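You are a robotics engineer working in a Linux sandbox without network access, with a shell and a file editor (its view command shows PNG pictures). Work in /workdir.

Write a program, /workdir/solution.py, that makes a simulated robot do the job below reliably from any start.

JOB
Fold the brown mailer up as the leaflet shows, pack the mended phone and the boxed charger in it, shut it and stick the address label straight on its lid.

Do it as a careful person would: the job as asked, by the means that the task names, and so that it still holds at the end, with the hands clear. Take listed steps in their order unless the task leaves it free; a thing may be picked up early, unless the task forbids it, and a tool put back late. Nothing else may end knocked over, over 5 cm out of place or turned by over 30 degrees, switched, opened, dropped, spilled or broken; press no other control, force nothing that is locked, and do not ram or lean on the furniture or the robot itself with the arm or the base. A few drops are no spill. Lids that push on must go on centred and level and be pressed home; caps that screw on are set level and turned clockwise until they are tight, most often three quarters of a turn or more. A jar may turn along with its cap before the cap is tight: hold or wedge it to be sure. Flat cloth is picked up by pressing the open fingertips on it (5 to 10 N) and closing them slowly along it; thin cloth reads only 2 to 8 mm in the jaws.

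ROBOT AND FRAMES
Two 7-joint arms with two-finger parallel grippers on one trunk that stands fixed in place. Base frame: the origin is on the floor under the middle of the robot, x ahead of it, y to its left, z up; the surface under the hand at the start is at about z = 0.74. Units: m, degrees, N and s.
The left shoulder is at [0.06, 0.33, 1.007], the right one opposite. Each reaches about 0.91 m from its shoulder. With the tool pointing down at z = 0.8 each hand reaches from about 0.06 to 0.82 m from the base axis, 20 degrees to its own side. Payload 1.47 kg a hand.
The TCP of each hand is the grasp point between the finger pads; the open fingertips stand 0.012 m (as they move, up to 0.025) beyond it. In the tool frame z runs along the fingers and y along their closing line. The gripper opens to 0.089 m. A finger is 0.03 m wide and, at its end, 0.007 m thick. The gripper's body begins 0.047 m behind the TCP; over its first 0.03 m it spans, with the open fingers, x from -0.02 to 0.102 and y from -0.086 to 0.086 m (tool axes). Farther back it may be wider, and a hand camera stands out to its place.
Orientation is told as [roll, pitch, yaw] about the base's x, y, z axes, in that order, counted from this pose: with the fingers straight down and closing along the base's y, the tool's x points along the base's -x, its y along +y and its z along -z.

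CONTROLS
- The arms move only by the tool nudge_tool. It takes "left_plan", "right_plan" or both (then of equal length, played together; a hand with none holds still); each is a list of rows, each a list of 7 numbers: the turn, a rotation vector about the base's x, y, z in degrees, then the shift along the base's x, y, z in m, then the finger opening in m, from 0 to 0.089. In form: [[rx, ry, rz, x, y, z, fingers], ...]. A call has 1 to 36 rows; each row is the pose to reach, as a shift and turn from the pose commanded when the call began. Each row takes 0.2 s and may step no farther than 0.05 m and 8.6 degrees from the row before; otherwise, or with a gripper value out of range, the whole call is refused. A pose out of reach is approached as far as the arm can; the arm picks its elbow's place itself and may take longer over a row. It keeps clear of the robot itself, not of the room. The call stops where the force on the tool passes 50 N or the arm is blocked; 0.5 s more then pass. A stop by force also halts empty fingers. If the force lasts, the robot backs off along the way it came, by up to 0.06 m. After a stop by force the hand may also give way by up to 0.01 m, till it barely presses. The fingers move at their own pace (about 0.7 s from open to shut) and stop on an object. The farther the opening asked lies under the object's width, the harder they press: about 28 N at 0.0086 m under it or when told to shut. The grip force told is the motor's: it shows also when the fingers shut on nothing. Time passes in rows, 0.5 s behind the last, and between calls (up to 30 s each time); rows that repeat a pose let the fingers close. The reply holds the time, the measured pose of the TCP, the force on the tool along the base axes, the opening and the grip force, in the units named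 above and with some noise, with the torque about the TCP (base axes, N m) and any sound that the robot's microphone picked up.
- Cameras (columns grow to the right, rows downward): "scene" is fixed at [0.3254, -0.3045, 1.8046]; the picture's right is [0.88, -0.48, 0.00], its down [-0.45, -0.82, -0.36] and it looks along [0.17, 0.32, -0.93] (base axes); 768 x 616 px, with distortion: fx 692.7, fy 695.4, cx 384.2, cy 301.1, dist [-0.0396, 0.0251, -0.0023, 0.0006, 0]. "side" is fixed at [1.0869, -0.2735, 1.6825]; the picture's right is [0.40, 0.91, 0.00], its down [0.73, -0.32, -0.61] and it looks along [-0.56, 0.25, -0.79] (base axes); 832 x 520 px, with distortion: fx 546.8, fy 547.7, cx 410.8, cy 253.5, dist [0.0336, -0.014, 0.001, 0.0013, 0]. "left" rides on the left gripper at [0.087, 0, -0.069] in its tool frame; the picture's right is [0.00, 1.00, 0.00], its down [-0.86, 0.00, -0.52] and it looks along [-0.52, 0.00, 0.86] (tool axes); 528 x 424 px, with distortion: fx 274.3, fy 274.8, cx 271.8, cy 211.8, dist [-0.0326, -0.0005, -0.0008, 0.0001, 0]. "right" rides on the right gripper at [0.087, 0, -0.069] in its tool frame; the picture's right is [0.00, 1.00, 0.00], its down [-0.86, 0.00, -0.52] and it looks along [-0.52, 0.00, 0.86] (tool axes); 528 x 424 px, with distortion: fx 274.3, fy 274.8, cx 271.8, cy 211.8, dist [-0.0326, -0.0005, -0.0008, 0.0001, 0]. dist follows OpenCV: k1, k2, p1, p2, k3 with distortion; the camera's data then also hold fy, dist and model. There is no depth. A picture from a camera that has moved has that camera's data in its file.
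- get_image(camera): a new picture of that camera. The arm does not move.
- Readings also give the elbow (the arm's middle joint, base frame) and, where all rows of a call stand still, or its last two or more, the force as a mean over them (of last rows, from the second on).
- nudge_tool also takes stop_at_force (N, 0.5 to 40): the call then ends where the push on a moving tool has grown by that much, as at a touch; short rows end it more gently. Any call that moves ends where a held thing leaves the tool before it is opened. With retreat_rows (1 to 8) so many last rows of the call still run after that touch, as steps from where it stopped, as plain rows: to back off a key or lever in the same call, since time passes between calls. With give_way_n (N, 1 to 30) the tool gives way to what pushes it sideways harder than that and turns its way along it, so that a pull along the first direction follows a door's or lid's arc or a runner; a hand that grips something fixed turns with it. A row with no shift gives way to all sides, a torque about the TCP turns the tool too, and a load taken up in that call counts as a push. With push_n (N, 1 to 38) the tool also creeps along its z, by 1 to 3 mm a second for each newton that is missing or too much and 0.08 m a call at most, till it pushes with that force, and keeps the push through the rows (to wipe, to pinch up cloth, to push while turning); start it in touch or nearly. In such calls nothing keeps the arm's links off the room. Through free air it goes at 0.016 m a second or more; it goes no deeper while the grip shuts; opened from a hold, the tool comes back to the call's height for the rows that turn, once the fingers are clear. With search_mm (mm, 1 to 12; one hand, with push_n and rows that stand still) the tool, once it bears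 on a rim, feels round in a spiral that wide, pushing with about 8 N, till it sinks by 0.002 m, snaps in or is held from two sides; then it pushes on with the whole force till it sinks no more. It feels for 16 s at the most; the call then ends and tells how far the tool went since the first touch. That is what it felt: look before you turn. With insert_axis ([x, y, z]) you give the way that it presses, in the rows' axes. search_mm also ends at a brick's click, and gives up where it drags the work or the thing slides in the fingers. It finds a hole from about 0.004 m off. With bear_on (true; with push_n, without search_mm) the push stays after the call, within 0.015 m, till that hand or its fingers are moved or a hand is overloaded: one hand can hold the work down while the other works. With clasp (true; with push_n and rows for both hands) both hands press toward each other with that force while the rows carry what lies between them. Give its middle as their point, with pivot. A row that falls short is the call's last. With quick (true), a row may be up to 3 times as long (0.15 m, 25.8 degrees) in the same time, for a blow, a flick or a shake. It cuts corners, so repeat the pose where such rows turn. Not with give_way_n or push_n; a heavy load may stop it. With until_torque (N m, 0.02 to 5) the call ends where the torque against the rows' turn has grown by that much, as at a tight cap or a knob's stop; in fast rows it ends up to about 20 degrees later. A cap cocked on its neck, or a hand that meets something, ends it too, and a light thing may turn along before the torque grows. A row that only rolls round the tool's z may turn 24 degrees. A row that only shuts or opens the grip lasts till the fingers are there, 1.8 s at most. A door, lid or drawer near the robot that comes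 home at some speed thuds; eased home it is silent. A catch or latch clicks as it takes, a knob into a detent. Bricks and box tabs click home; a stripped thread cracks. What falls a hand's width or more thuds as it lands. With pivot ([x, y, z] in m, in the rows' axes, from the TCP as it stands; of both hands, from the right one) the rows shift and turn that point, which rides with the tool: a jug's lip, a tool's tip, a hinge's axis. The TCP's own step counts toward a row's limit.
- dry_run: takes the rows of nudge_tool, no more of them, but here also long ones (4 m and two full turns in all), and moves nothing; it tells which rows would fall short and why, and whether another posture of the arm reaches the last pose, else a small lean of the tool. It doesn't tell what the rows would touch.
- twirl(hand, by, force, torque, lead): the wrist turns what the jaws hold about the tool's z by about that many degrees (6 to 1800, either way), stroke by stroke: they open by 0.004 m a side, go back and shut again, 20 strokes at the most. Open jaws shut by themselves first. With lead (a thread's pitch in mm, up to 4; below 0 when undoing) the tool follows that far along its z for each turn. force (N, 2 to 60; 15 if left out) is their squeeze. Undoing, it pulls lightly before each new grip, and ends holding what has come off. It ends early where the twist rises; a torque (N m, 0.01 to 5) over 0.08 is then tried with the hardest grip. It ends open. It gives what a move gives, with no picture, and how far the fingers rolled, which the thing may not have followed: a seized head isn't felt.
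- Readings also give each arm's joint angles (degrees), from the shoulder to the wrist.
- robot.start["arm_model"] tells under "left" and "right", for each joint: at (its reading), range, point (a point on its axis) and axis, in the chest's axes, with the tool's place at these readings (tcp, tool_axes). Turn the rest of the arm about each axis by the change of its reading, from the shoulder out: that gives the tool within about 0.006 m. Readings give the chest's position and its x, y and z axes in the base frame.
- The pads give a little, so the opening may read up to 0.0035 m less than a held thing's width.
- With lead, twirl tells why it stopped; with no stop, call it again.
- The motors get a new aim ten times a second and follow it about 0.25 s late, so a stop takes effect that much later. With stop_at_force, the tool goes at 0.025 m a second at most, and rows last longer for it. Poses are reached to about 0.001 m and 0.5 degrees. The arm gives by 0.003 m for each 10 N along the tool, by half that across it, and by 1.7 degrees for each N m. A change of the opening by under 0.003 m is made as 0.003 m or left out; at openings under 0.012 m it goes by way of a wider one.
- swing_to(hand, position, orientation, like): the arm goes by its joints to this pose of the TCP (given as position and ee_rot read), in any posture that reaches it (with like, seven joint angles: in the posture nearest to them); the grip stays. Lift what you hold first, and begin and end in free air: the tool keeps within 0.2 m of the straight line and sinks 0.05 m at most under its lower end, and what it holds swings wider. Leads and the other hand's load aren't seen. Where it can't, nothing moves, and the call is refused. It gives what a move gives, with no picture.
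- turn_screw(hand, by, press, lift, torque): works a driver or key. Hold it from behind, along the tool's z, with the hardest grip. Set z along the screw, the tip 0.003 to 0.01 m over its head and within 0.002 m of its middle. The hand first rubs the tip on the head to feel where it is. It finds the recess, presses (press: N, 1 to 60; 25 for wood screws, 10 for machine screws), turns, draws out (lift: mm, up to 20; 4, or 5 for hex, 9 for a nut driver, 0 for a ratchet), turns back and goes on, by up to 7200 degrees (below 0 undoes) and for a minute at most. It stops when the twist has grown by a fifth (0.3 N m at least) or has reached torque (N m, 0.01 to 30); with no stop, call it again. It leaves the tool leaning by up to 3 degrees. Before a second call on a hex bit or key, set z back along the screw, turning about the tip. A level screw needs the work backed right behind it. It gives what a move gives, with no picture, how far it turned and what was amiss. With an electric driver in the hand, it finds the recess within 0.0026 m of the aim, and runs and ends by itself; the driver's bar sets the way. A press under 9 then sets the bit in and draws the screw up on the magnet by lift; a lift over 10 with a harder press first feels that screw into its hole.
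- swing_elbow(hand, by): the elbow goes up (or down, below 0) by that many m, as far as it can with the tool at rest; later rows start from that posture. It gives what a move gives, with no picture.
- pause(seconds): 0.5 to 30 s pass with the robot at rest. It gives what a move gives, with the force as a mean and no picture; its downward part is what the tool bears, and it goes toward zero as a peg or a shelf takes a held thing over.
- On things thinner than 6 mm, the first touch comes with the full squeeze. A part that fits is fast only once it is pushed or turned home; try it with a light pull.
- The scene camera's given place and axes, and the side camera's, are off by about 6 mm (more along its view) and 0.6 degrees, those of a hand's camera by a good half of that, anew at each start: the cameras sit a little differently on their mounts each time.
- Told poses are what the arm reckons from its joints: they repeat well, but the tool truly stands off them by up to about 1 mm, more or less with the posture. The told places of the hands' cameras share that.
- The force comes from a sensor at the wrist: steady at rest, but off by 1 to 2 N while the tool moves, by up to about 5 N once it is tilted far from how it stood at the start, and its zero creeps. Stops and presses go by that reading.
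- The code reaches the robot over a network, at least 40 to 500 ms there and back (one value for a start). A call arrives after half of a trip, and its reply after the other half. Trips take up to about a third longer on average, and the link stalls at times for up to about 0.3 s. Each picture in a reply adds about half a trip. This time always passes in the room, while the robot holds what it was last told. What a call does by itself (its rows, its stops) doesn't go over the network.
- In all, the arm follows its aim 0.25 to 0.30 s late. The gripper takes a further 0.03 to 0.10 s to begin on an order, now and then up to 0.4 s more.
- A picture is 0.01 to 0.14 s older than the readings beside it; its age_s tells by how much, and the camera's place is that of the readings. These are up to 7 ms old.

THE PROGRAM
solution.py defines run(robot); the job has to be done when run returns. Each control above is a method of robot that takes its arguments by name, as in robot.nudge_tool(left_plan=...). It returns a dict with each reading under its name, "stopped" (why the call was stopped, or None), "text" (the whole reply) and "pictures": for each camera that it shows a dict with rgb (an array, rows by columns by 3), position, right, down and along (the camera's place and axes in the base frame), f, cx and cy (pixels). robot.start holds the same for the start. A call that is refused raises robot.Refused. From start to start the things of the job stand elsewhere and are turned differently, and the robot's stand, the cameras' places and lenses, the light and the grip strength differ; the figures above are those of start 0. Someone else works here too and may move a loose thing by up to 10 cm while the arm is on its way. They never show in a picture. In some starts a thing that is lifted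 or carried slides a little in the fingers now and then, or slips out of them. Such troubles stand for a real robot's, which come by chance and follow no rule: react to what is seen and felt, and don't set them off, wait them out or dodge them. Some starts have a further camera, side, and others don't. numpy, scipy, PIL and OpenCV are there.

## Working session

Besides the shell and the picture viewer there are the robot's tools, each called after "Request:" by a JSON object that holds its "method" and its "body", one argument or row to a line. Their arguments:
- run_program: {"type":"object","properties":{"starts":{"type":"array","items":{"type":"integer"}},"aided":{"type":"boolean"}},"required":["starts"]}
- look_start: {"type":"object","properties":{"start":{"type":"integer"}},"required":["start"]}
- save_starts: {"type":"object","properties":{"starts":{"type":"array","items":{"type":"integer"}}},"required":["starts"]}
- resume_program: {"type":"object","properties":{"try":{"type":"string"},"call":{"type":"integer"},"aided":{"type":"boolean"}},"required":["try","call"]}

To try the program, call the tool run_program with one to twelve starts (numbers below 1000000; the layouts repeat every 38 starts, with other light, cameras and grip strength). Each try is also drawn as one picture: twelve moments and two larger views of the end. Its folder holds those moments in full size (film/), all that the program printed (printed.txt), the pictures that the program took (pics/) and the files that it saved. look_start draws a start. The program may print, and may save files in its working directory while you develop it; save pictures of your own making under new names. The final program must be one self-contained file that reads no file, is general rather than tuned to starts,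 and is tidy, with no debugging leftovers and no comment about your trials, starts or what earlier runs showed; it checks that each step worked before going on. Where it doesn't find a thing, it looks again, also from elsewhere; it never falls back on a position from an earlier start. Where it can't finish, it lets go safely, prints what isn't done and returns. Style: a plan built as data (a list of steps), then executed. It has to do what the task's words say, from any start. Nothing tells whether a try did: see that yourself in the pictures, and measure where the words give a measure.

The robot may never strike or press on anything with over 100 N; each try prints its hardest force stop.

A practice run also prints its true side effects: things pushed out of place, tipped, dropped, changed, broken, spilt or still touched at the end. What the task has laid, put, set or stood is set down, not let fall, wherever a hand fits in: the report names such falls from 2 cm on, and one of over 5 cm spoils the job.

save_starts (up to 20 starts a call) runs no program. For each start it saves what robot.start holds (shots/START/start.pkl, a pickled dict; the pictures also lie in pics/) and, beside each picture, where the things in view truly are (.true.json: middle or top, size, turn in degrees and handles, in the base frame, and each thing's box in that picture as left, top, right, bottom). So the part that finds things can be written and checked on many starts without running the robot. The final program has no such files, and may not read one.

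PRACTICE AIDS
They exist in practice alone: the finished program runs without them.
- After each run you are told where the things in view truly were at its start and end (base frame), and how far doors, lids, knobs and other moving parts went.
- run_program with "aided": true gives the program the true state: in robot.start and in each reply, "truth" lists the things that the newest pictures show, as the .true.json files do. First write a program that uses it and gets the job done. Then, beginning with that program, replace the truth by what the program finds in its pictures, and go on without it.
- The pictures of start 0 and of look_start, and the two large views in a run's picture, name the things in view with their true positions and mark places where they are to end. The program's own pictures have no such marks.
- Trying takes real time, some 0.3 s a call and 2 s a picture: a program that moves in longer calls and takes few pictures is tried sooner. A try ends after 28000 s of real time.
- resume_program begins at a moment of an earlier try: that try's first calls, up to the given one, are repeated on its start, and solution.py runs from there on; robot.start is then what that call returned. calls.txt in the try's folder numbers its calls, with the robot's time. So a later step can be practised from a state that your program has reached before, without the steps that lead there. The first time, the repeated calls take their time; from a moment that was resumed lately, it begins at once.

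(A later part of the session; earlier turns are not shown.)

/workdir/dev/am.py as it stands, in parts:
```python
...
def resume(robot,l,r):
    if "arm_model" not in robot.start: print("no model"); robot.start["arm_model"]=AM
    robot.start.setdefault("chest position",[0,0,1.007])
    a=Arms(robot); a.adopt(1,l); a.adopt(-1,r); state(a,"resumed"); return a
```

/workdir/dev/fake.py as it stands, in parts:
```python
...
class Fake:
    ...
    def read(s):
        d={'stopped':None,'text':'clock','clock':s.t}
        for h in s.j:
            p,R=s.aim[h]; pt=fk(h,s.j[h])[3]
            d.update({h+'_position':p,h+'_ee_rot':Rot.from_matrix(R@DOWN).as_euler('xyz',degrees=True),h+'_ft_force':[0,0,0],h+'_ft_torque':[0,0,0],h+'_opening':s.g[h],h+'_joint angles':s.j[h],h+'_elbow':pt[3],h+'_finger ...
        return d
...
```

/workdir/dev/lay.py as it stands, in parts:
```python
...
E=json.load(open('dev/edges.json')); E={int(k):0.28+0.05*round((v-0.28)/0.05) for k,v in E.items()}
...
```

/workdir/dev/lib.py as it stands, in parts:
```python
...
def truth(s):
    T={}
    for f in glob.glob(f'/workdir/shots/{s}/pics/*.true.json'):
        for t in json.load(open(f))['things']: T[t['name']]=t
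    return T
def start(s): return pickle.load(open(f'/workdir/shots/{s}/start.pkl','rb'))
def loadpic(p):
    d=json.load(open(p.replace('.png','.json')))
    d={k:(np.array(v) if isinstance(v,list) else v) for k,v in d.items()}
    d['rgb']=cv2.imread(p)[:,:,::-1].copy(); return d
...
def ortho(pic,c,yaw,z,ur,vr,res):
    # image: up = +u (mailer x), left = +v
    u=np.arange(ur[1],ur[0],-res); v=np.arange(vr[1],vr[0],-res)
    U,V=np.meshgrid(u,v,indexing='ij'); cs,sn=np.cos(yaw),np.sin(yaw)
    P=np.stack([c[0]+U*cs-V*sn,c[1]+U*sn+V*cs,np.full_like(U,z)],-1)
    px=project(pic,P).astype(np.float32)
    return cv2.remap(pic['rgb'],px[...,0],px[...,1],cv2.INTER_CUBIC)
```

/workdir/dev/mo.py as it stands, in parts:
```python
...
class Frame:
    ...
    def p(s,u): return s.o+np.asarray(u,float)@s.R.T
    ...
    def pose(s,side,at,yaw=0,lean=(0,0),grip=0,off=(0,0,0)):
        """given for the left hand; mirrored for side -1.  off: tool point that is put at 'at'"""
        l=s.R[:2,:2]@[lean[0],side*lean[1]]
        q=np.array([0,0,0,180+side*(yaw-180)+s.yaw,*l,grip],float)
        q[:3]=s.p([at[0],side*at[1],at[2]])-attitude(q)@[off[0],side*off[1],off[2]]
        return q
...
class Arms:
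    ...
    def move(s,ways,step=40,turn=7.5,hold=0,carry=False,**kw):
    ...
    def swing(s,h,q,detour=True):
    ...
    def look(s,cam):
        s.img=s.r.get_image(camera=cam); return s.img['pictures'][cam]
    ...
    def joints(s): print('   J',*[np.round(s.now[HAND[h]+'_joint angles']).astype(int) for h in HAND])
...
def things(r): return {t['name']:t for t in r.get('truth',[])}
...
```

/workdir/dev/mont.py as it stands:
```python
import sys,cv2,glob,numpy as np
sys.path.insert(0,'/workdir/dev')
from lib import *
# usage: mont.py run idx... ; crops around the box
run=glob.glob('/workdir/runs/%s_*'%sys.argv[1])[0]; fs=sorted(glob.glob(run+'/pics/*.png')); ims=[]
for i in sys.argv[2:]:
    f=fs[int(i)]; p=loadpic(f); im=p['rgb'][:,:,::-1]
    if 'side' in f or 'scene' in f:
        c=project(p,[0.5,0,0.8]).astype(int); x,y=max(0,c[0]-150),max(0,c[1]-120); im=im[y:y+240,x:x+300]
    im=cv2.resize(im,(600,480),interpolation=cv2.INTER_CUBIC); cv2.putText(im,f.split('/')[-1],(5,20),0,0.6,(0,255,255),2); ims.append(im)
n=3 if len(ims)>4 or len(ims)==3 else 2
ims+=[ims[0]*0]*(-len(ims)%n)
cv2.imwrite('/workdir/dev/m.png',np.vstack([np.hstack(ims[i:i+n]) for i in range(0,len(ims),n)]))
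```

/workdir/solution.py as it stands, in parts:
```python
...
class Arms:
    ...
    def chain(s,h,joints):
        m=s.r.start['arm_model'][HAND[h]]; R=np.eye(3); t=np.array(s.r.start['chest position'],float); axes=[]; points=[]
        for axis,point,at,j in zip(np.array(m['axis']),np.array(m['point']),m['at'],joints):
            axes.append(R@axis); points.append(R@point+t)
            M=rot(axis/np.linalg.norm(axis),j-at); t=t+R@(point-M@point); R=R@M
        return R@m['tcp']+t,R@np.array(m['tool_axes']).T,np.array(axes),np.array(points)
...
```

Request:
{"method": "resume_program", "body": {
  "try": "073_start5",
  "call": 289,
  "aided": true
}}

```text
start 5: the program ran to its end; ended at 476 s after 19 calls; force stops 0; side effects: none; picture: runs/079_start5/film.png
truly, at the start (base frame, m): brown mailer middle [0.543, 0.072, 0.741], turned -89.0 degrees; mended phone middle [0.687, -0.282, 0.754], turned 139.0 degrees; brown mailer inside top [0.547, 0.072, 0.743], turned -89.0 degrees; boxed charger middle [0.764, -0.194, 0.756], turned 139.0 degrees; address label middle [0.672, 0.381, 0.815], turned -55.0 degrees; brown mailer left front ear middle [0.461, 0.183, 0.741], turned to -0.0 degrees (shut 90.0, open 0.0); brown mailer front wall middle [0.461, 0.071, 0.741], turned to 0.0 degrees (shut 90.0, open 0.0); brown mailer left outer wall middle [0.541, 0.196, 0.741], turned to -0.0 degrees (shut 90.0, open 0.0); brown mailer left wall top middle [0.541, 0.229, 0.741], turned to -0.0 degrees (shut 90.0, open 0.0); brown mailer left inner wall middle [0.54, 0.262, 0.741], turned to -0.0 degrees (shut 90.0, open 0.0); brown mailer left back ear middle [0.622, 0.185, 0.741], turned to 0.0 degrees (shut 90.0, open 0.0); brown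 mailer right front ear middle [0.463, -0.042, 0.741], turned to -0.0 degrees (shut 90.0, open 0.0); brown mailer back wall middle [0.625, 0.073, 0.741], turned to -0.0 degrees (shut 90.0, open 0.0); brown mailer right outer wall middle [0.544, -0.052, 0.741], turned to -0.0 degrees (shut 90.0, open 0.0); brown mailer right wall top middle [0.544, -0.086, 0.741], turned to -0.0 degrees (shut 90.0, open 0.0); brown mailer left lid wing middle [0.704, 0.178, 0.741], turned to 0.0 degrees (shut 90.0, open 0.0)
truly, at the end (base frame, m): brown mailer middle [0.507, -0.001, 0.741], turned -89.0 degrees; mended phone middle [0.507, -0.001, 0.751], turned -179.0 degrees; brown mailer inside top [0.511, -0.001, 0.743], turned -89.0 degrees; boxed charger middle [0.508, -0.001, 0.769], turned 91.0 degrees; address label middle [0.672, 0.381, 0.815], turned -55.0 degrees; brown mailer left wall top middle [0.506, 0.089, 0.802], turned to 92.2 degrees (shut 90.0, open 0.0); brown mailer right wall top middle [0.509, -0.091, 0.802], turned to 92.4 degrees (shut 90.0, open 0.0); brown mailer left outer wall middle [0.506, 0.092, 0.772], turned to 89.6 degrees (shut 90.0, open 0.0); brown mailer left inner wall middle [0.506, 0.085, 0.773], turned to 87.1 degrees (shut 90.0, open 0.0); brown mailer left lid wing middle [0.507, 0.08, 0.778], turned to 93.0 degrees (shut 90.0, open 0.0); brown mailer right outer wall middle [0.509, -0.095, 0.772], turned to 89.6 degrees (shut 90.0, open 0.0); brown mailer right lid wing middle [0.51, -0.082, 0.778], turned to 93.2 degrees (shut 90.0, open 0.0); brown mailer right inner wall middle [0.509, -0.087, 0.773], turned to 86.9 degrees (shut 90.0, open 0.0); brown mailer right back ear middle [0.537, -0.091, 0.77], turned to 89.5 degrees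 (shut 90.0, open 0.0); brown mailer back wall middle [0.558, 0.0, 0.772], turned to 91.2 degrees (shut 90.0, open 0.0); brown mailer lid middle [0.508, -0.001, 0.8], turned to 91.4 degrees (shut 90.0, open 0.0)
truly, parts that move: brown mailer left front ear turns from 90 (shut) to 0 (open) degrees: -0 at the start, -0 to 89.4 on the way, 89.4 at the end; brown mailer front wall turns from 90 (shut) to 0 (open) degrees: 0 at the start, 0 to 89.4 on the way, 89.2 at the end; brown mailer left outer wall turns from 90 (shut) to 0 (open) degrees: -0 at the start, -0 to 89.6 on the way, 89.6 at the end; brown mailer left wall top turns from 90 (shut) to 0 (open) degrees: -0 at the start, -0 to 92.4 on the way, 92.2 at the end; brown mailer left inner wall turns from 90 (shut) to 0 (open) degrees: -0 at the start, -0 to 87.1 on the way, 87.1 at the end; brown mailer left back ear turns from 90 (shut) to 0 (open) degrees: 0 at the start, 0 to 89.5 on the way, 89.5 at the end; brown mailer right front ear turns from 90 (shut) to 0 (open) degrees: -0 at the start, -0 to -0 on the way, -0 at the end; brown mailer back wall turns from 90 (shut) to 0 (open) degrees: -0 at the start, -0 to 91.3 on the way, 91.2 at the end
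## resumed [0.51, -0.001, 0.741] -90.0 0 lfe=89 lbe=89 rbe=89 lo=90 lt=92 li=87 ro=90 rt=93 ri=87 lw=93 rw=93
52 | l 68 40 28 F0.5 -0.1 0.5 o0.0 | r -12 25 94 F-0.6 0.7 3.2 o45.8
## 52 [0.511, -0.001, 0.741] -90.0 0 F=89 B=91 lid=48 tuck=117 lfe=89 lbe=90 lo=90 lt=92 li=87 lw=93 rw=93
75 | l 68 40 28 F-0.3 0.2 0.5 o0.0 | r -22 25 77 F-1.3 -1.2 5.2 o44.4
## 75 [0.51, -0.001, 0.741] -90.0 0 F=89 B=91 lid=69 tuck=111 lfe=89 lbe=90 lo=90 lt=92 li=87 lw=93 rw=93
   J [ 33  38 -22 108  83  61 -45] [ 56  20 -15 117  -5  34 137]
88 | l 69 40 28 F-0.2 0.0 0.4 o0.0 | r -36 25 68 F2.1 0.9 2.7 o59.8
## 88 [0.507, -0.001, 0.741] -89.0 0 F=89 B=91 lid=84 tuck=95 lfe=89 lbe=90 lo=90 lt=92 li=87 lw=93 rw=93
98 | l 68 40 28 F-0.4 0.2 0.3 o0.0 | r -34 25 60 F1.9 -1.0 9.0 o60.9
## 98 [0.507, -0.001, 0.741] -89.0 0 F=89 B=91 lid=91 tuck=88 lfe=89 lbe=90 lo=90 lt=92 li=87 lw=93 rw=93
90 | l 69 40 28 F-0.4 0.0 0.2 o0.0 | r -38 25 68 F0.0 0.4 -0.1 o59.5
## 90 [0.507, -0.001, 0.741] -89.0 0 F=89 B=91 lid=91 tuck=88 lfe=89 lbe=90 lo=90 lt=92 li=87 lw=93 rw=93
## shut [0.507, -0.001, 0.741] -89.0 0 lfe=89 lbe=90 rbe=90 lo=90 lt=92 li=87 ro=90 rt=92 ri=87 lw=93 rw=93
```

```bash
cd /workdir; ls runs/079_start5 runs/079_start5/pics; tail -8 runs/079_start5/calls.txt; grep -c heard runs/079_start5/printed.txt; python3 dev/mont.py 079 -3 -2 -1 -6
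```

```text
runs/079_start5:
calls.txt
film
film.png
pics
printed.txt
solution.py

runs/079_start5/pics:
344_scene.json
344_scene.png
345_side.json
345_side.png
352_side.json
352_side.png
354_side.json
354_side.png
356_side.json
356_side.png
358_side.json
358_side.png
360_side.json
360_side.png
363_side.json
363_side.png
364_scene.json
364_scene.png
301 466.9 s get_image
302 468.5 s nudge_tool
303 468.6 s get_image
304 470.4 s nudge_tool
305 470.4 s get_image
306 475.6 s nudge_tool
307 475.6 s get_image
308 475.7 s get_image
0
```

View /workdir/dev/m.png

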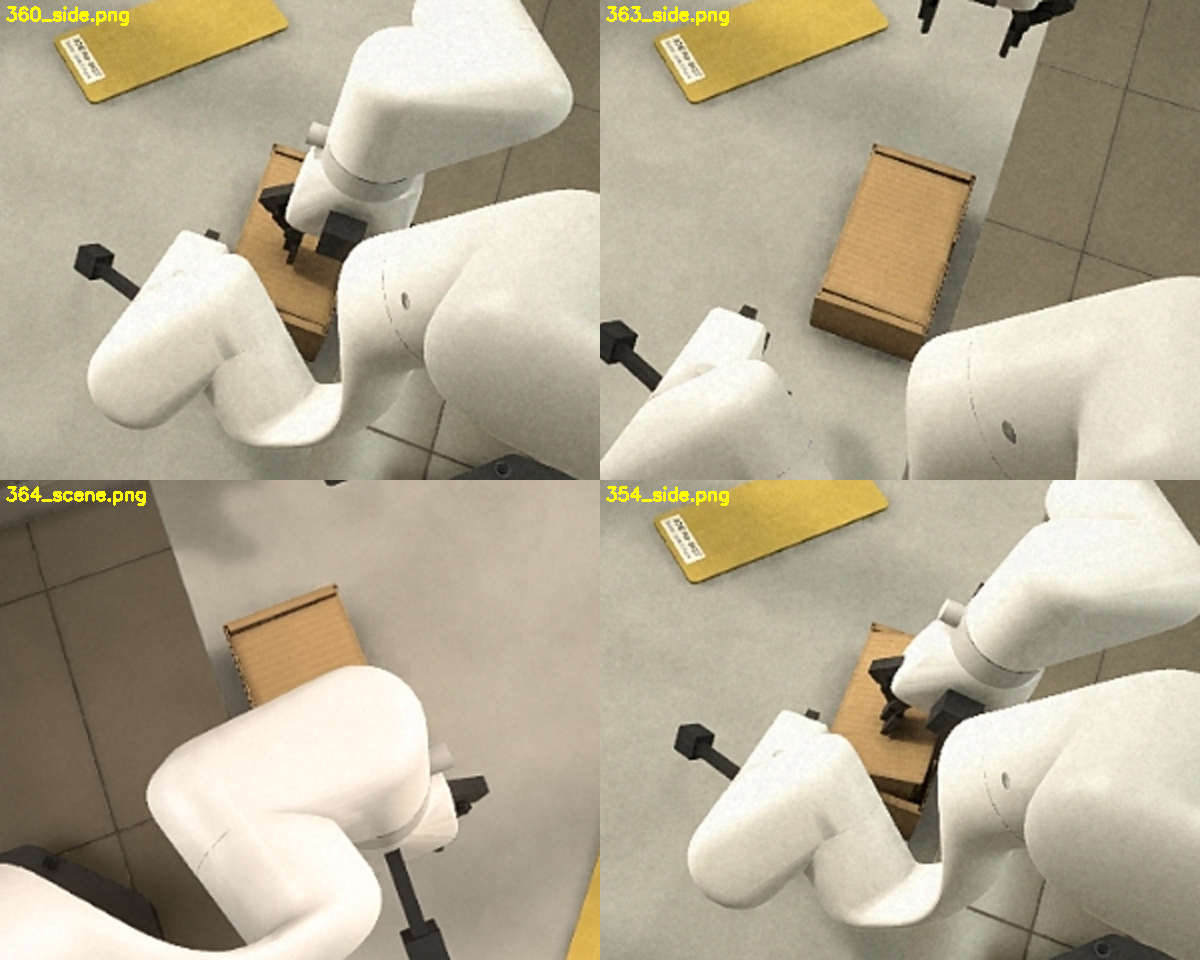

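```bash
cd /workdir
python3 - <<'E'
import sys; sys.path.insert(0,'dev')
from lib import *
from lay import E
T=truth(5)
for k in('address label','label feeder','yellow job board'): print(T[k])
for s in range(38):
    T=truth(s); l=T['address label']; f=T['label feeder']; p=T['mended phone']; c=T['boxed charger']; b=T['yellow job board']; m=T['brown mailer']
    print(s,E[s],'lab',l['centre'][:2],l['yaw'],'fd',f['centre'][:2],f['yaw'],'ph',p['centre'][:2],p['yaw'],'ch',c['centre'][:2],c['yaw'],'m',m['centre'][:2],m['yaw']+90)
E
cat > dev/x.py <<'E'
def run(robot):
    a=resume(robot,180,270); F=a.F
    t=a.T.get('address label'); print(t)
    L=Frame(672,381,-55+90)
    a.move({1:[F.pose(1,(70,190,200),180)]})
    for at,yaw,lean in (((0,-20,130),180,(0,0)),((-20,-25,100),180,(-30,0)),((-90,-20,90),180,(-65,0))):
        q=L.pose(1,at,yaw,lean); q[6]=0
        a.swing(1,q); a.look('left'); a.joints(); print(things(a.img).get('address label'))
    a.look('side'); a.look('scene')
E
dev/mk
```

```text
{'name': 'address label', 'centre': [0.672, 0.381, 0.815], 'size': [0.089, 0.046, 0.0], 'yaw': -55.0, 'tilt': 0, 'foot_top_z': [0.815, 0.816], 'box': [422, 271, 450, 297]}
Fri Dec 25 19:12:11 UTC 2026Traceback (most recent call last):
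  File "<stdin>", line 5, in <module>
KeyError: 'label feeder'
```

```bash
cd /workdir; python3 - <<'E'
import sys; sys.path.insert(0,'dev')
from lib import *
from lay import E
import os
print(sorted(int(x) for x in os.listdir('shots')))
print([k for k in truth(5) if 'mailer' not in k])
for s in range(38):
    T=truth(s); g=lambda k:(T[k]['centre'][:2],T[k]['yaw']) if k in T else None
    print(s,E[s],'lab',*g('address label') or '','ph',*g('mended phone') or '','ch',*g('boxed charger') or '','m',*g('brown mailer') or '', 'side' in start(s)['pictures'])
E
cat dev/lay.py | head -30
```

```text
[0, 1, 2, 3, 4, 5, 6, 7, 8, 9, 10, 11, 12, 13, 14, 15, 16, 17, 18, 19, 20, 21, 22, 23, 24, 25, 26, 27, 28, 29, 30, 31, 32, 33, 34, 35, 36, 37]
['mended phone', 'boxed charger', 'address label']
0 0.33 lab [0.502, 0.331] -96.0 ph [0.64, -0.377] -178.0 ch [0.636, -0.26] -178.0 m [0.498, 0.043] -123.0 True
1 0.38 lab [0.616, 0.173] -61.0 ph [0.507, -0.493] 163.0 ch [0.541, -0.381] 163.0 m [0.581, -0.116] -41.0 True
2 0.43000000000000005 lab [0.596, 0.28] -86.0 ph [0.727, -0.356] -17.0 ch [0.693, -0.468] -17.0 m [0.588, -0.024] -151.0 True
3 0.33 lab [0.504, 0.202] -60.0 ph [0.647, -0.491] -120.0 ch [0.546, -0.432] -120.0 m [0.496, -0.091] -58.0 True
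4 0.43000000000000005 lab [0.684, 0.404] -61.0 ph [0.639, -0.318] -175.0 ch [0.629, -0.201] -175.0 m [0.606, 0.095] -121.0 True
5 0.43000000000000005 lab [0.672, 0.381] -55.0 ph [0.687, -0.282] 139.0 ch [0.764, -0.194] 139.0 m [0.543, 0.072] -89.0 True
6 0.38 lab [0.579, 0.26] -70.0 ph [0.63, -0.399] -55.0 ch [0.534, -0.467] -55.0 m [0.564, -0.069] -117.0 True
7 0.28 lab [0.504, 0.223] -85.0 ph [0.538, -0.391] 72.0 ch [0.649, -0.426] 72.0 m [0.442, -0.085] -117.0 True
8 0.43000000000000005 lab [0.684, 0.229] -60.0 ph [0.728, -0.367] 38.0 ch [0.799, -0.46] 38.0 m [0.587, -0.094] -63.0 True
9 0.28 lab [0.431, 0.402] -108.0 ph [0.481, -0.378] 155.0 ch [0.53, -0.271] 155.0 m [0.434, 0.051] -116.0 True
10 0.33 lab [0.506, 0.347] -60.0 ph [0.565, -0.223] 0.0 ch [0.565, -0.34] 0.0 m [0.484, 0.085] -79.0 True
11 0.38 lab [0.581, 0.311] -56.0 ph [0.645, -0.285] -105.0 ch [0.532, -0.254] -105.0 m [0.591, 0.041] -93.0 True
12 0.48000000000000004 lab [0.74, 0.292] -113.0 ph [0.789, -0.461] -146.0 ch [0.723, -0.364] -146.0 m [0.586, -0.029] -86.0 True
13 0.38 lab [0.601, 0.309] -74.0 ph [0.773, -0.333] -76.0 ch [0.66, -0.362] -76.0 m [0.539, 0.048] -111.0 True
14 0.38 lab [0.58, 0.275] -88.0 ph [0.717, -0.225] -12.0 ch [0.693, -0.34] -12.0 m [0.539, 0.024] -77.0 True
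15 0.43000000000000005 lab [0.631, 0.422] -81.0 ph [0.634, -0.231] 20.0 ch [0.674, -0.341] 20.0 m [0.577, 0.141] -62.0 True
16 0.33 lab [0.439, 0.382] -83.0 ph [0.671, -0.34] -110.0 ch [0.562, -0.299] -110.0 m [0.535, 0.082] -62.0 True
17 0.48000000000000004 lab [0.67, 0.39] -103.0 ph [0.646, -0.332] 97.0 ch [0.762, -0.318] 97.0 m [0.605, 0.068] -66.0 True
18 0.28 lab [0.531, 0.442] -107.0 ph [0.655, -0.183] -90.0 ch [0.538, -0.183] -90.0 m [0.443, 0.164] -115.0 True
19 0.38 lab [0.567, 0.328] -102.0 ph [0.534, -0.335] 57.0 ch [0.632, -0.399] 57.0 m [0.496, 0.056] -87.0 True
20 0.28 lab [0.426, 0.228] -53.0 ph [0.585, -0.359] -86.0 ch [0.468, -0.366] -86.0 m [0.434, -0.06] -45.0 True
21 0.28 lab [0.484, 0.349] -126.0 ph [0.54, -0.405] -141.0 ch [0.467, -0.314] -141.0 m [0.427, 0.02] -94.0 True
22 0.28 lab [0.5, 0.268] -83.0 ph [0.575, -0.401] 117.0 ch [0.68, -0.348] 117.0 m [0.462, -0.033] -138.0 True
23 0.43000000000000005 lab [0.548, 0.277] -84.0 ph [0.797, -0.414] -90.0 ch [0.68, -0.414] -90.0 m [0.529, -0.036] -107.0 True
24 0.38 lab [0.535, 0.402] -77.0 ph [0.674, -0.211] 20.0 ch [0.713, -0.321] 20.0 m [0.568, 0.057] -37.0 True
25 0.28 lab [0.488, 0.351] -65.0 ph [0.417, -0.373] 134.0 ch [0.501, -0.291] 134.0 m [0.415, 0.089] -94.0 True
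26 0.33 lab [0.554, 0.17] -59.0 ph [0.651, -0.392] -91.0 ch [0.534, -0.391] -91.0 m [0.457, -0.086] -85.0 True
27 0.43000000000000005 lab [0.633, 0.249] -121.0 ph [0.578, -0.381] -1.0 ch [0.576, -0.498] -1.0 m [0.55, -0.08] -100.0 True
28 0.28 lab [0.515, 0.382] -84.0 ph [0.528, -0.353] 168.0 ch [0.553, -0.239] 168.0 m [0.41, 0.103] -104.0 True
29 0.38 lab [0.51, 0.375] -94.0 ph [0.611, -0.294] -66.0 ch [0.504, -0.341] -66.0 m [0.535, 0.073] -145.0 True
30 0.28 lab [0.438, 0.235] -98.0 ph [0.551, -0.405] -11.0 ch [0.528, -0.52] -11.0 m [0.44, -0.139] -102.0 True
31 0.38 lab [0.582, 0.309] -65.0 ph [0.552, -0.352] 119.0 ch [0.654, -0.295] 119.0 m [0.491, 0.038] -104.0 True
32 0.33 lab [0.532, 0.259] -122.0 ph [0.721, -0.476] -106.0 ch [0.609, -0.444] -106.0 m [0.457, -0.069] -112.0 True
33 0.43000000000000005 lab [0.561, 0.376] -121.0 ph [0.67, -0.35] 168.0 ch [0.695, -0.236] 168.0 m [0.575, 0.009] -92.0 True
34 0.33 lab [0.38, 0.245] -71.0 ph [0.372, -0.377] -12.0 ch [0.347, -0.491] -12.0 m [0.473, -0.09] -114.0 True
35 0.33 lab [0.577, 0.299] -105.0 ph [0.627, -0.382] 59.0 ch [0.727, -0.442] 59.0 m [0.47, -0.069] -53.0 True
36 0.38 lab [0.631, 0.357] -82.0 ph [0.596, -0.37] 131.0 ch [0.684, -0.293] 131.0 m [0.593, 0.046] -122.0 True
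37 0.38 lab [0.59, 0.198] -88.0 ph [0.74, -0.491] -144.0 ch [0.671, -0.396] -144.0 m [0.59, -0.112] -108.0 True
import sys; sys.path.insert(0,'dev')
from lib import *
E=json.load(open('dev/edges.json')); E={int(k):0.28+0.05*round((v-0.28)/0.05) for k,v in E.items()}
for s in (9,18,20,28,30): E[s]=0.28
def rect(c,size,yaw):
    a=np.radians(yaw); R=np.array([[np.cos(a),-np.sin(a)],[np.sin(a),np.cos(a)]])
    return np.array(c[:2])+np.array([[1,1],[1,-1],[-1,-1],[-1,1]])*np.array(size[:2])/2@R.T
half=np.array([[-112.5,0],[-112.5,113],[-100,135],[-54,135],[-54,93],[-51.5,93],[-51.5,161],[-46,161],[-46,221],[46,221],[46,161],[51.5,161],[51.5,93],[54,93],[54,135],[100,135],[112,113],[112,84],[150,125],[180,136],[212,136],[212,77],[267,77],[267,0]])/1000
OUT=np.vstack([half,half[::-1]*[1,-1]])
def blank(x,y,yaw):
    a=np.radians(yaw); R=np.array([[np.cos(a),-np.sin(a)],[np.sin(a),np.cos(a)]]); return OUT@R.T+[x,y]
if __name__=='__main__':
  ims=[]
  for s in range(38):
    T=truth(s); m=T['brown mailer']; im=np.full((260,400,3),255,np.uint8)
    px=lambda P:np.stack([200-P[:,1]/0.003,260-(P[:,0]-0.15)/0.003],1).astype(np.int32)
    cv2.polylines(im,[px(blank(*m['centre'][:2],m['yaw']+90))],True,(0,80,160),1)
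    ys=[]
    for n,col in(('label feeder',(0,0,0)),('yellow job board',(0,180,200)),('address label',(0,0,255)),('mended phone',(160,160,0)),('boxed charger',(0,120,255))):
        if n in T:
            P=rect(T[n]['centre'],T[n]['size'],T[n]['yaw']); cv2.polylines(im,[px(P)],True,col,1)
            if n in('label feeder','yellow job board','address label'): ys.append((n[:6],np.round([P[:,0].min()-E[s],P[:,0].max()-E[s],P[:,1].min(),P[:,1].max()],2).tolist()))
    cv2.polylines(im,[px(np.array([[E[s],-1],[E[s],1]]))],False,(100,100,100),1)
    cv2.putText(im,str(s),(4,20),0,0.6,(255,0,0),2); cv2.rectangle(im,(0,0),(399,259),(200,200,200))
    print(s,round(E[s],2),m['centre'][1],ys)
    ims.append(im)
  ims+=[ims[0]*0]*2
  cv2.imwrite('dev/m.png',np.vstack([np.hstack(ims[i*5:i*5+5]) for i in range(8)]))
```

Request:
{"method": "resume_program", "body": {
  "try": "079_start5",
  "call": 308,
  "aided": true
}}

```text
start 5: the program ran to its end; ended at 484 s after 10 calls; force stops 0; side effects: none; picture: runs/080_start5/film.png
truly, at the start (base frame, m): brown mailer middle [0.543, 0.072, 0.741], turned -89.0 degrees; mended phone middle [0.687, -0.282, 0.754], turned 139.0 degrees; brown mailer inside top [0.547, 0.072, 0.743], turned -89.0 degrees; boxed charger middle [0.764, -0.194, 0.756], turned 139.0 degrees; address label middle [0.672, 0.381, 0.815], turned -55.0 degrees; brown mailer left front ear middle [0.461, 0.183, 0.741], turned to -0.0 degrees (shut 90.0, open 0.0); brown mailer front wall middle [0.461, 0.071, 0.741], turned to 0.0 degrees (shut 90.0, open 0.0); brown mailer left outer wall middle [0.541, 0.196, 0.741], turned to -0.0 degrees (shut 90.0, open 0.0); brown mailer left wall top middle [0.541, 0.229, 0.741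], turned to -0.0 degrees (shut 90.0, open 0.0); brown mailer left inner wall middle [0.54, 0.262, 0.741], turned to -0.0 degrees (shut 90.0, open 0.0); brown mailer left back ear middle [0.622, 0.185, 0.741], turned to 0.0 degrees (shut 90.0, open 0.0); brown mailer right front ear middle [0.463, -0.042, 0.741], turned to -0.0 degrees (shut 90.0, open 0.0); brown mailer back wall middle [0.625, 0.073, 0.741], turned to -0.0 degrees (shut 90.0, open 0.0); brown mailer right outer wall middle [0.544, -0.052, 0.741], turned to -0.0 degrees (shut 90.0, open 0.0); brown mailer right wall top middle [0.544, -0.086, 0.741], turned to -0.0 degrees (shut 90.0, open 0.0); brown mailer left lid wing middle [0.704, 0.178, 0.741], turned to 0.0 degrees (shut 90.0, open 0.0)
truly, at the end (base frame, m): address label middle [0.672, 0.381, 0.815], turned -55.0 degrees; brown mailer right wall top middle [0.509, -0.091, 0.802], turned to 92.4 degrees (shut 90.0, open 0.0); brown mailer right outer wall middle [0.509, -0.095, 0.772], turned to 89.6 degrees (shut 90.0, open 0.0); brown mailer right lid wing middle [0.51, -0.082, 0.778], turned to 93.2 degrees (shut 90.0, open 0.0); brown mailer right inner wall middle [0.509, -0.087, 0.773], turned to 86.9 degrees (shut 90.0, open 0.0); label feeder middle [0.721, 0.415, 0.777], turned -55.0 degrees; brown mailer lid middle [0.508, -0.001, 0.8], turned to 91.4 degrees (shut 90.0, open 0.0); brown mailer left wall top middle [0.506, 0.089, 0.802], turned to 92.2 degrees (shut 90.0, open 0.0); brown mailer left outer wall middle [0.506, 0.092, 0.772], turned to 89.6 degrees (shut 90.0, open 0.0); brown mailer back wall middle [0.558, 0.0, 0.772], turned to 91.2 degrees (shut 90.0, open 0.0); brown mailer tuck flap middle [0.458, -0.002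, 0.771], turned to 88.2 degrees (shut 90.0, open 0.0); brown mailer front wall middle [0.455, -0.002, 0.772], turned to 89.2 degrees (shut 90.0, open 0.0); brown mailer left inner wall middle [0.506, 0.085, 0.773], turned to 87.1 degrees (shut 90.0, open 0.0); brown mailer left lid wing middle [0.507, 0.08, 0.778], turned to 93.0 degrees (shut 90.0, open 0.0); yellow job board middle [0.723, -0.241, 0.743], turned 139.0 degrees
truly, parts that move: brown mailer left front ear turns from 90 (shut) to 0 (open) degrees: -0 at the start, -0 to 89.4 on the way, 89.4 at the end; brown mailer front wall turns from 90 (shut) to 0 (open) degrees: 0 at the start, 0 to 89.4 on the way, 89.2 at the end; brown mailer left outer wall turns from 90 (shut) to 0 (open) degrees: -0 at the start, -0 to 89.6 on the way, 89.6 at the end; brown mailer left wall top turns from 90 (shut) to 0 (open) degrees: -0 at the start, -0 to 92.4 on the way, 92.2 at the end; brown mailer left inner wall turns from 90 (shut) to 0 (open) degrees: -0 at the start, -0 to 87.1 on the way, 87.1 at the end; brown mailer left back ear turns from 90 (shut) to 0 (open) degrees: 0 at the start, 0 to 89.5 on the way, 89.5 at the end; brown mailer right front ear turns from 90 (shut) to 0 (open) degrees: -0 at the start, -0 to -0 on the way, -0 at the end; brown mailer back wall turns from 90 (shut) to 0 (open) degrees: -0 at the start, -0 to 91.3 on the way, 91.2 at the end
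## resumed [0.507, -0.001, 0.741] -89.0 0 lfe=89 lbe=90 rbe=90 lo=90 lt=92 li=87 ro=90 rt=92 ri=87 lw=93 rw=93
{'name': 'address label', 'centre': [0.672, 0.381, 0.815], 'size': [0.089, 0.046, 0.0], 'yaw': -55.0, 'tilt': 0, 'foot_top_z': [0.815, 0.816]}
  swing l 2.0s [-3 34 -1 82  0 64 32] off1 err1.2 zmin129 lidzone 0 elb0.34 
   J [-3 34 -1 82  0 64 32] [ 38   4 -19 119   2  57 108]
{'name': 'address label', 'centre': [0.672, 0.381, 0.815], 'size': [0.089, 0.046, 0.0], 'yaw': -55.0, 'tilt': 0, 'foot_top_z': [0.815, 0.816]}
  swing l 1.7s [  2  21  -1 116 -45  24  75] off1 err0.5 zmin100 lidzone 0 elb0.34 
   J [  2  21  -1 116 -45  24  75] [ 38   4 -19 119   2  57 108]
{'name': 'address label', 'centre': [0.672, 0.381, 0.815], 'size': [0.089, 0.046, 0.0], 'yaw': -55.0, 'tilt': 0, 'foot_top_z': [0.815, 0.816]}
  swing l 2.4s [  18   18    0  134 -112   51  151] off0 err0.8 zmin68 lidzone 0 elb0.32 
   J [  18   18    0  134 -112   51  151] [ 38   4 -19 119   2  57 108]
{'name': 'address label', 'centre': [0.672, 0.381, 0.815], 'size': [0.089, 0.046, 0.0], 'yaw': -55.0, 'tilt': 0, 'foot_top_z': [0.815, 0.816]}
```

```bash
cd /workdir; ls runs/080_start5/pics | grep png | tr '\n' ' '; python3 - <<'E'
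import sys,glob; sys.path.insert(0,'dev')
from lib import *
fs=sorted(glob.glob('runs/080_start5/pics/*_left.png')); ims=[cv2.resize(cv2.imread(f),(792,636),interpolation=cv2.INTER_CUBIC) for f in fs[-3:]]
p=loadpic(fs[-3]); o=ortho(p,(0.672,0.381),np.radians(35),0.815,(-0.06,0.14),(-0.1245,0.1245),0.2/636)[:,:,::-1]
ims.append(cv2.resize(o,(792,636)))
cv2.imwrite('dev/m.png',np.vstack([np.hstack(ims[:2]),np.hstack(ims[2:])]))
E
```

```text
365_scene.png 366_side.png 369_left.png 371_left.png 373_left.png 374_side.png 375_scene.png 
```

View /workdir/dev/m.png

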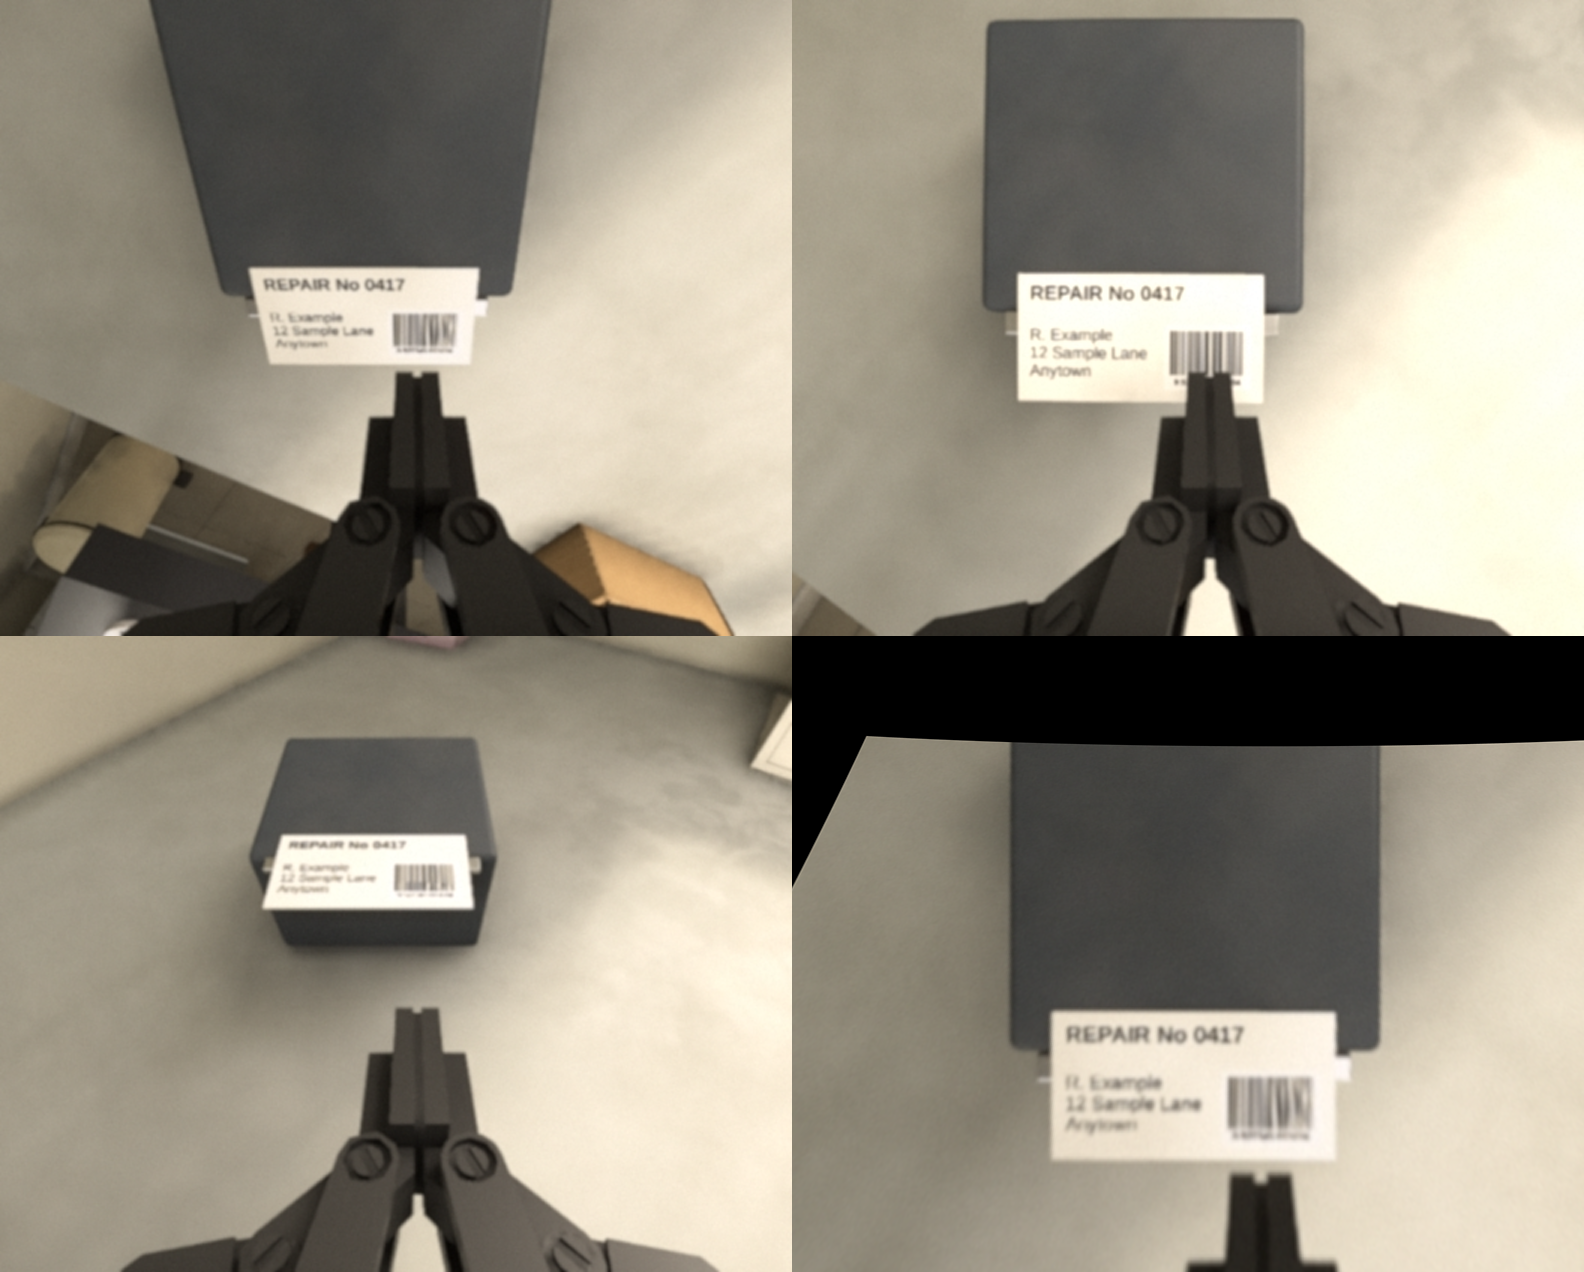

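```bash
cd /workdir; cat dev/kin.py; cat > /tmp/lab.py <<'E'
import sys; sys.path.insert(0,'/workdir/dev')
from kin import *
from lay import E
G={}; exec(open('/workdir/solution.py').read(),G)
rot,DOWN,Z,Y=G['rot'],G['DOWN'],G['Z'],G['Y']
class R: start=start(5)
a=G['Arms'](R)
def solve(p,M):
    out=[];free=[0,1,3,4,5,6]
    for j5,j6 in ((0,-50),(90,50),(-90,50),(170,50),(-170,50)):
        j=np.array([20,10,0,130,j5,j6,0.])
        for _ in range(80):
            at,Mm,axes,pts=a.chain(1,j); e=np.r_[p/1000-at,.2*Rot.from_matrix(M@Mm.T).as_rotvec()]
            if np.abs(e).max()<1e-3: break
            J=np.vstack([np.cross(axes,at-pts).T,.2*axes.T])[:,free]
            d=J.T@np.linalg.solve(J@J.T+1e-4*np.eye(6),e); j[free]+=np.degrees(d)*min(1,.4/np.abs(d).max())
            j[[4,6]]=(j[[4,6]]+180)%360-180; j[3]=np.clip(j[3],20,178)
        else: continue
        if not any(np.abs(j-o[0]).max()<5 for o in out): out.append((j,pts))
    return out
def ok(j,pts): return j[3]<168 and abs(j[6])<160 and abs(j[4])<168 and -88<j[5]<120 and pts[3,1]<.42 and pts[5,1]<.42 and pts[5,2]>.83 and abs(j[5])>12
def att(az,pitch,yaw): return rot(Z,az)@rot(Y,-(90-pitch))@rot(Z,yaw)@DOWN
if __name__=='__main__':
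  pitch=float(sys.argv[1])
  for s in range(38):
    l=truth(s)['address label']; psi=l['yaw']+90; c=1000*np.array(l['centre']); line='%2d %s %3d '%(s,c[:2].astype(int),psi)
    for yaw in (90,270):
        line+=' |'
        for d in (-30,-15,0,15,30,45,60,75):
            tip=c+rot(Z,psi)@[-14,-30*(d>20),0]; M=att(psi+d,pitch,yaw); sol=[o for o in solve(tip-24*M[:,2],M) if ok(*o)]
            line+=''.join(sorted('n' if o[0][5]<0 else 'p' for o in sol)).ljust(2,'.')+' '
    print(line)
E
python3 /tmp/lab.py 25
```

```text
import sys; sys.path.insert(0,'/workdir/dev')
from lib import *
from scipy.spatial.transform import Rotation as Rot
AM=start(5)['arm_model']
def fk(h,q):
    m=AM[h]; R=np.eye(3); t=np.zeros(3); ax=[];pt=[]
    for i in range(7):
        a=np.array(m['axis'][i]); a/=np.linalg.norm(a); p=np.array(m['point'][i])
        ax.append(R@a); pt.append(R@p+t)
        Ri=Rot.from_rotvec(a*np.radians(q[i]-m['at'][i])).as_matrix(); t=R@(p-Ri@p)+t; R=R@Ri
    o=np.array([0,0,1.007])
    return R@np.array(m['tcp'])+t+o,R@np.array(m['tool_axes']).T,np.array(ax),np.array(pt)+o
RANGE=np.array(AM['left']['range'])
def ik(h,p,R,q,it=60):
    q=np.array(q,float)
    for _ in range(it):
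        pp,RR,ax,pt=fk(h,q); e=np.r_[p-pp,0.2*Rot.from_matrix(R@RR.T).as_rotvec()]
        if np.abs(e).max()<2e-4: break
        J=np.vstack([np.cross(ax,pp-pt).T,0.2*ax.T])
        w=np.clip((RANGE[:,1]-q)*(q-RANGE[:,0])/1500,0.02,1); Jw=J*w
        d=w*(Jw.T@np.linalg.solve(Jw@Jw.T+1e-4*np.eye(6),e)); d*=min(1,0.3/np.abs(d).max())
        q=np.clip(q+np.degrees(d),RANGE[:,0],RANGE[:,1])
    return q,np.linalg.norm(e)
def best(h,p,R,n=6):
    sg=1 if h=='left' else -1; out=[]
    az=np.degrees(np.arctan2(p[1]-0.33*sg,p[0]-0.06))*(-sg)
    for j7 in(0,-120,120):
        q,e=ik(h,p,R,[az,20,0,70,0,50,j7]); out.append((round(e,3),np.abs(q[[2,4,6]]).max(),q))
    out.sort(key=lambda x:x[:2]); return out[0][2],out[0][0]
 0 [502 331]  -6  |.. p. p. np np np np np  |.. p. p. np np np np np 
 1 [616 173]  29  |np np np np p. p. p. ..  |np np np np p. p. p. .. 
 2 [596 280]   4  |np n. np np np np np p.  |np n. np np np np np p. 
 3 [504 202]  30  |np np np np np p. p. p.  |np np np np np p. p. p. 
 4 [684 404]  29  |np np np np np p. p. p.  |np np np np np p. p. p. 
 5 [672 381]  35  |n. np np np np p. p. ..  |n. np np np np p. p. .. 
 6 [579 260]  20  |n. np np np np np p. p.  |n. np np np np np p. p. 
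 7 [504 223]   5  |np n. np np np np np p.  |np n. np np np np np p. 
 8 [684 229]  30  |np np np np p. p. .. ..  |np np np np p. p. .. .. 
 9 [431 402] -18  |.. .. .. .. .. .. n. np  |.. .. .. .. .. .. n. np 
10 [506 347]  30  |.. np np np np np p. p.  |.. np np np np np p. p. 
11 [581 311]  34  |np np np np np p. p. p.  |np np np np np p. p. p. 
12 [740 292] -23  |.. p. p. n. np np np np  |.. p. p. n. np np np np 
13 [601 309]  16  |np n. np np np np p. p.  |np n. np np np np p. p. 
14 [580 275]   2  |np np np np np np np p.  |np np np np np np np p. 
15 [631 422]   9  |.. .. n. np np np np np  |.. .. n. np np np np p. 
16 [439 382]   7  |.. .. .. .. np np np np  |.. .. .. .. np np np np 
17 [670 390] -13  |.. .. p. n. np np np np  |.. .. p. n. np np np np 
18 [531 442] -17  |.. .. .. .. n. np np np  |.. .. .. .. n. np np np 
19 [567 328] -12  |.. p. np n. np np np np  |.. p. np n. np np np np 
20 [426 228]  37  |.. np np np np p. p. p.  |.. np np np np p. p. p. 
21 [484 349] -36  |.. .. .. p. .. .. np np  |.. .. .. p. .. .. np np 
22 [500 268]   7  |np .. np np np np np p.  |np .. np np np np np p. 
23 [548 277]   6  |np n. np np np np np p.  |np n. np np np np np p. 
24 [535 402]  13  |.. np n. np np np np np  |.. np n. np np np np np 
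25 [488 351]  25  |p. p. np np np np np p.  |p. p. np np np np np p. 
26 [554 170]  31  |np np np np p. p. p. ..  |np np np np p. p. p. .. 
27 [633 249] -31  |.. p. np np np np np np  |.. p. np np np np np np 
28 [515 382]   6  |.. p. n. np np np np np  |.. p. n. np np np np np 
29 [510 375]  -4  |.. .. np n. np np np np  |.. .. np n. np np np np 
30 [438 235]  -8  |.. .. .. .. np np np np  |.. .. .. .. np np np np 
31 [582 309]  25  |n. np np np np np p. p.  |n. np np np np np p. p. 
32 [532 259] -32  |.. p. np np np np np np  |.. p. np np np np np np 
33 [561 376] -31  |.. .. .. .. n. np np np  |.. .. .. .. n. np np np 
34 [380 245]  19  |.. .. n. np np np np p.  |.. .. n. np np np np p. 
35 [577 299] -15  |.. p. np n. np np np np  |.. p. np n. np np np np 
36 [631 357]   8  |p. np n. np np np np p.  |p. np n. np np np np p. 
37 [590 198]   2  |np n. np np np np np p.  |np n. np np np np np p. 
```

```bash
cd /workdir; sed -i 's/for yaw in (90,270):/for yaw in (90,):/; s/for d in (-30,-15,0,15,30,45,60,75):/for d in (-20,-10,0,10,20,30,40,50):/; s/-30\*(d>20)/-25/' /tmp/lab.py; (python3 /tmp/lab.py 35 > /tmp/a35 & python3 /tmp/lab.py 45 > /tmp/a45; wait); python3 /tmp/lab.py 55 > /tmp/a55; paste /tmp/a35 <(cut -d'|' -f2 /tmp/a45) <(cut -d'|' -f2 /tmp/a55) | expand -t 3
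```

```text
 0 [502 331]  -6  |np p. .. p. np np np np   p. np .. p. np np np np    .. n. n. .. .. p. p. p. 
 1 [616 173]  29  |np np np np np p. p. p.   np np np np np p. p. p.    p. p. p. p. p. p. p. p. 
 2 [596 280]   4  |np n. np np np np np np   n. n. n. np np np np np    nn n. .. .. p. p. p. np 
 3 [504 202]  30  |np np np np np np np p.   np np np np np np np np    np np np np np np np np 
 4 [684 404]  29  |np np np np np np np p.   n. n. np np np p. p. p.    .. .. p. p. p. p. p. p. 
 5 [672 381]  35  |np np np np np np p. p.   n. np np np np p. p. p.    .. p. p. p. p. p. p. p. 
 6 [579 260]  20  |np np np np np np np np   n. np np np np np np np    .. .. p. p. np np np np 
 7 [504 223]   5  |n. np np np np np np np   n. np np np np np np np    n. n. n. np np np np np 
 8 [684 229]  30  |np np np np np p. p. p.   np np p. p. p. p. p. p.    p. p. p. p. p. p. p. p. 
 9 [431 402] -18  |.. .. .. .. .. .. .. ..   .. p. .. p. p. .. p. ..    p. p. p. .. .. .. .. .. 
10 [506 347]  30  |np np np np np np np np   np np np np np np np np    .. .. p. p. np np np np 
11 [581 311]  34  |np np np np np np np p.   np np np np np np np np    .. p. p. p. np np np np 
12 [740 292] -23  |p. p. np np n. np np np   p. p. n. n. n. n. np p.    .. n. n. n. .. .. p. p. 
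13 [601 309]  16  |n. np np np np np np np   n. n. np np np np np np    n. .. .. p. p. p. np np 
14 [580 275]   2  |np n. np np np np np np   n. n. n. np np np np np    n. n. .. .. p. np np np 
15 [631 422]   9  |p. np n. np np np np np   p. n. n. n. np np np np    .. .. .. .. .. p. p. p. 
16 [439 382]   7  |.. .. .. .. .. np np np   p. p. .. p. p. np np np    .. .. .. .. .. p. p. np 
17 [670 390] -13  |.. p. p. np n. np np np   p. p. p. n. n. n. np np    .. .. .. .. .. .. p. p. 
18 [531 442] -17  |.. .. .. p. np n. np np   .. .. p. p. np n. np np    .. p. p. .. .. n. .. .. 
19 [567 328] -12  |p. np np n. np np np np   p. np n. n. np np np np    .. .. nn n. .. .. p. p. 
20 [426 228]  37  |np np np np np np np np   np np np np np np np np    np np np np np np np np 
21 [484 349] -36  |.. .. p. p. p. p. .. p.   .. p. p. p. p. p. .. p.    p. p. p. p. .. .. .. .. 
22 [500 268]   7  |.. np np np np np np np   .. np np np np np np np    n. .. .. p. np np np np 
23 [548 277]   6  |n. np np np np np np np   n. n. np np np np np np    n. .. .. p. p. np np np 
24 [535 402]  13  |np n. np np np np np np   np n. n. np np np np np    .. n. .. .. p. p. p. p. 
25 [488 351]  25  |p. np np np np np np np   p. np np np np np np np    n. .. p. p. p. np np np 
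26 [554 170]  31  |np np np np np np p. p.   np np np np np np np p.    p. p. p. np np np np p. 
27 [633 249] -31  |p. p. np np n. np np np   p. p. np n. n. n. np np    n. n. n. nn .. .. .. p. 
28 [515 382]   6  |np np n. np np np np np   p. np n. np np np np np    .. n. n. .. .. p. p. p. 
29 [510 375]  -4  |p. np p. .. np np np np   p. np np .. np np np np    p. .. n. n. .. .. p. p. 
30 [438 235]  -8  |p. .. p. p. np np np np   p. .. p. p. np np np np    .. .. .. .. p. np np np 
31 [582 309]  25  |np np np np np np np np   n. np np np np np np np    .. .. p. p. np np np np 
32 [532 259] -32  |p. p. np np n. np np np   p. p. np np n. np np np    p. np n. n. n. .. .. p. 
33 [561 376] -31  |.. .. .. p. np n. n. np   .. .. p. p. np n. n. np    p. p. .. .. .. n. .. .. 
34 [380 245]  19  |.. .. n. np np np np np   .. .. n. np np np np np    .. .. .. np np np np np 
35 [577 299] -15  |p. np np n. np np np np   p. np n. n. n. np np np    .. n. n. n. .. .. p. p. 
36 [631 357]   8  |np n. np np np np np np   n. n. n. np np np np np    .. .. .. .. p. p. p. p. 
37 [590 198]   2  |n. np np np np np np np   n. n. np np np np np np    n. .. .. p. p. p. p. np 
```

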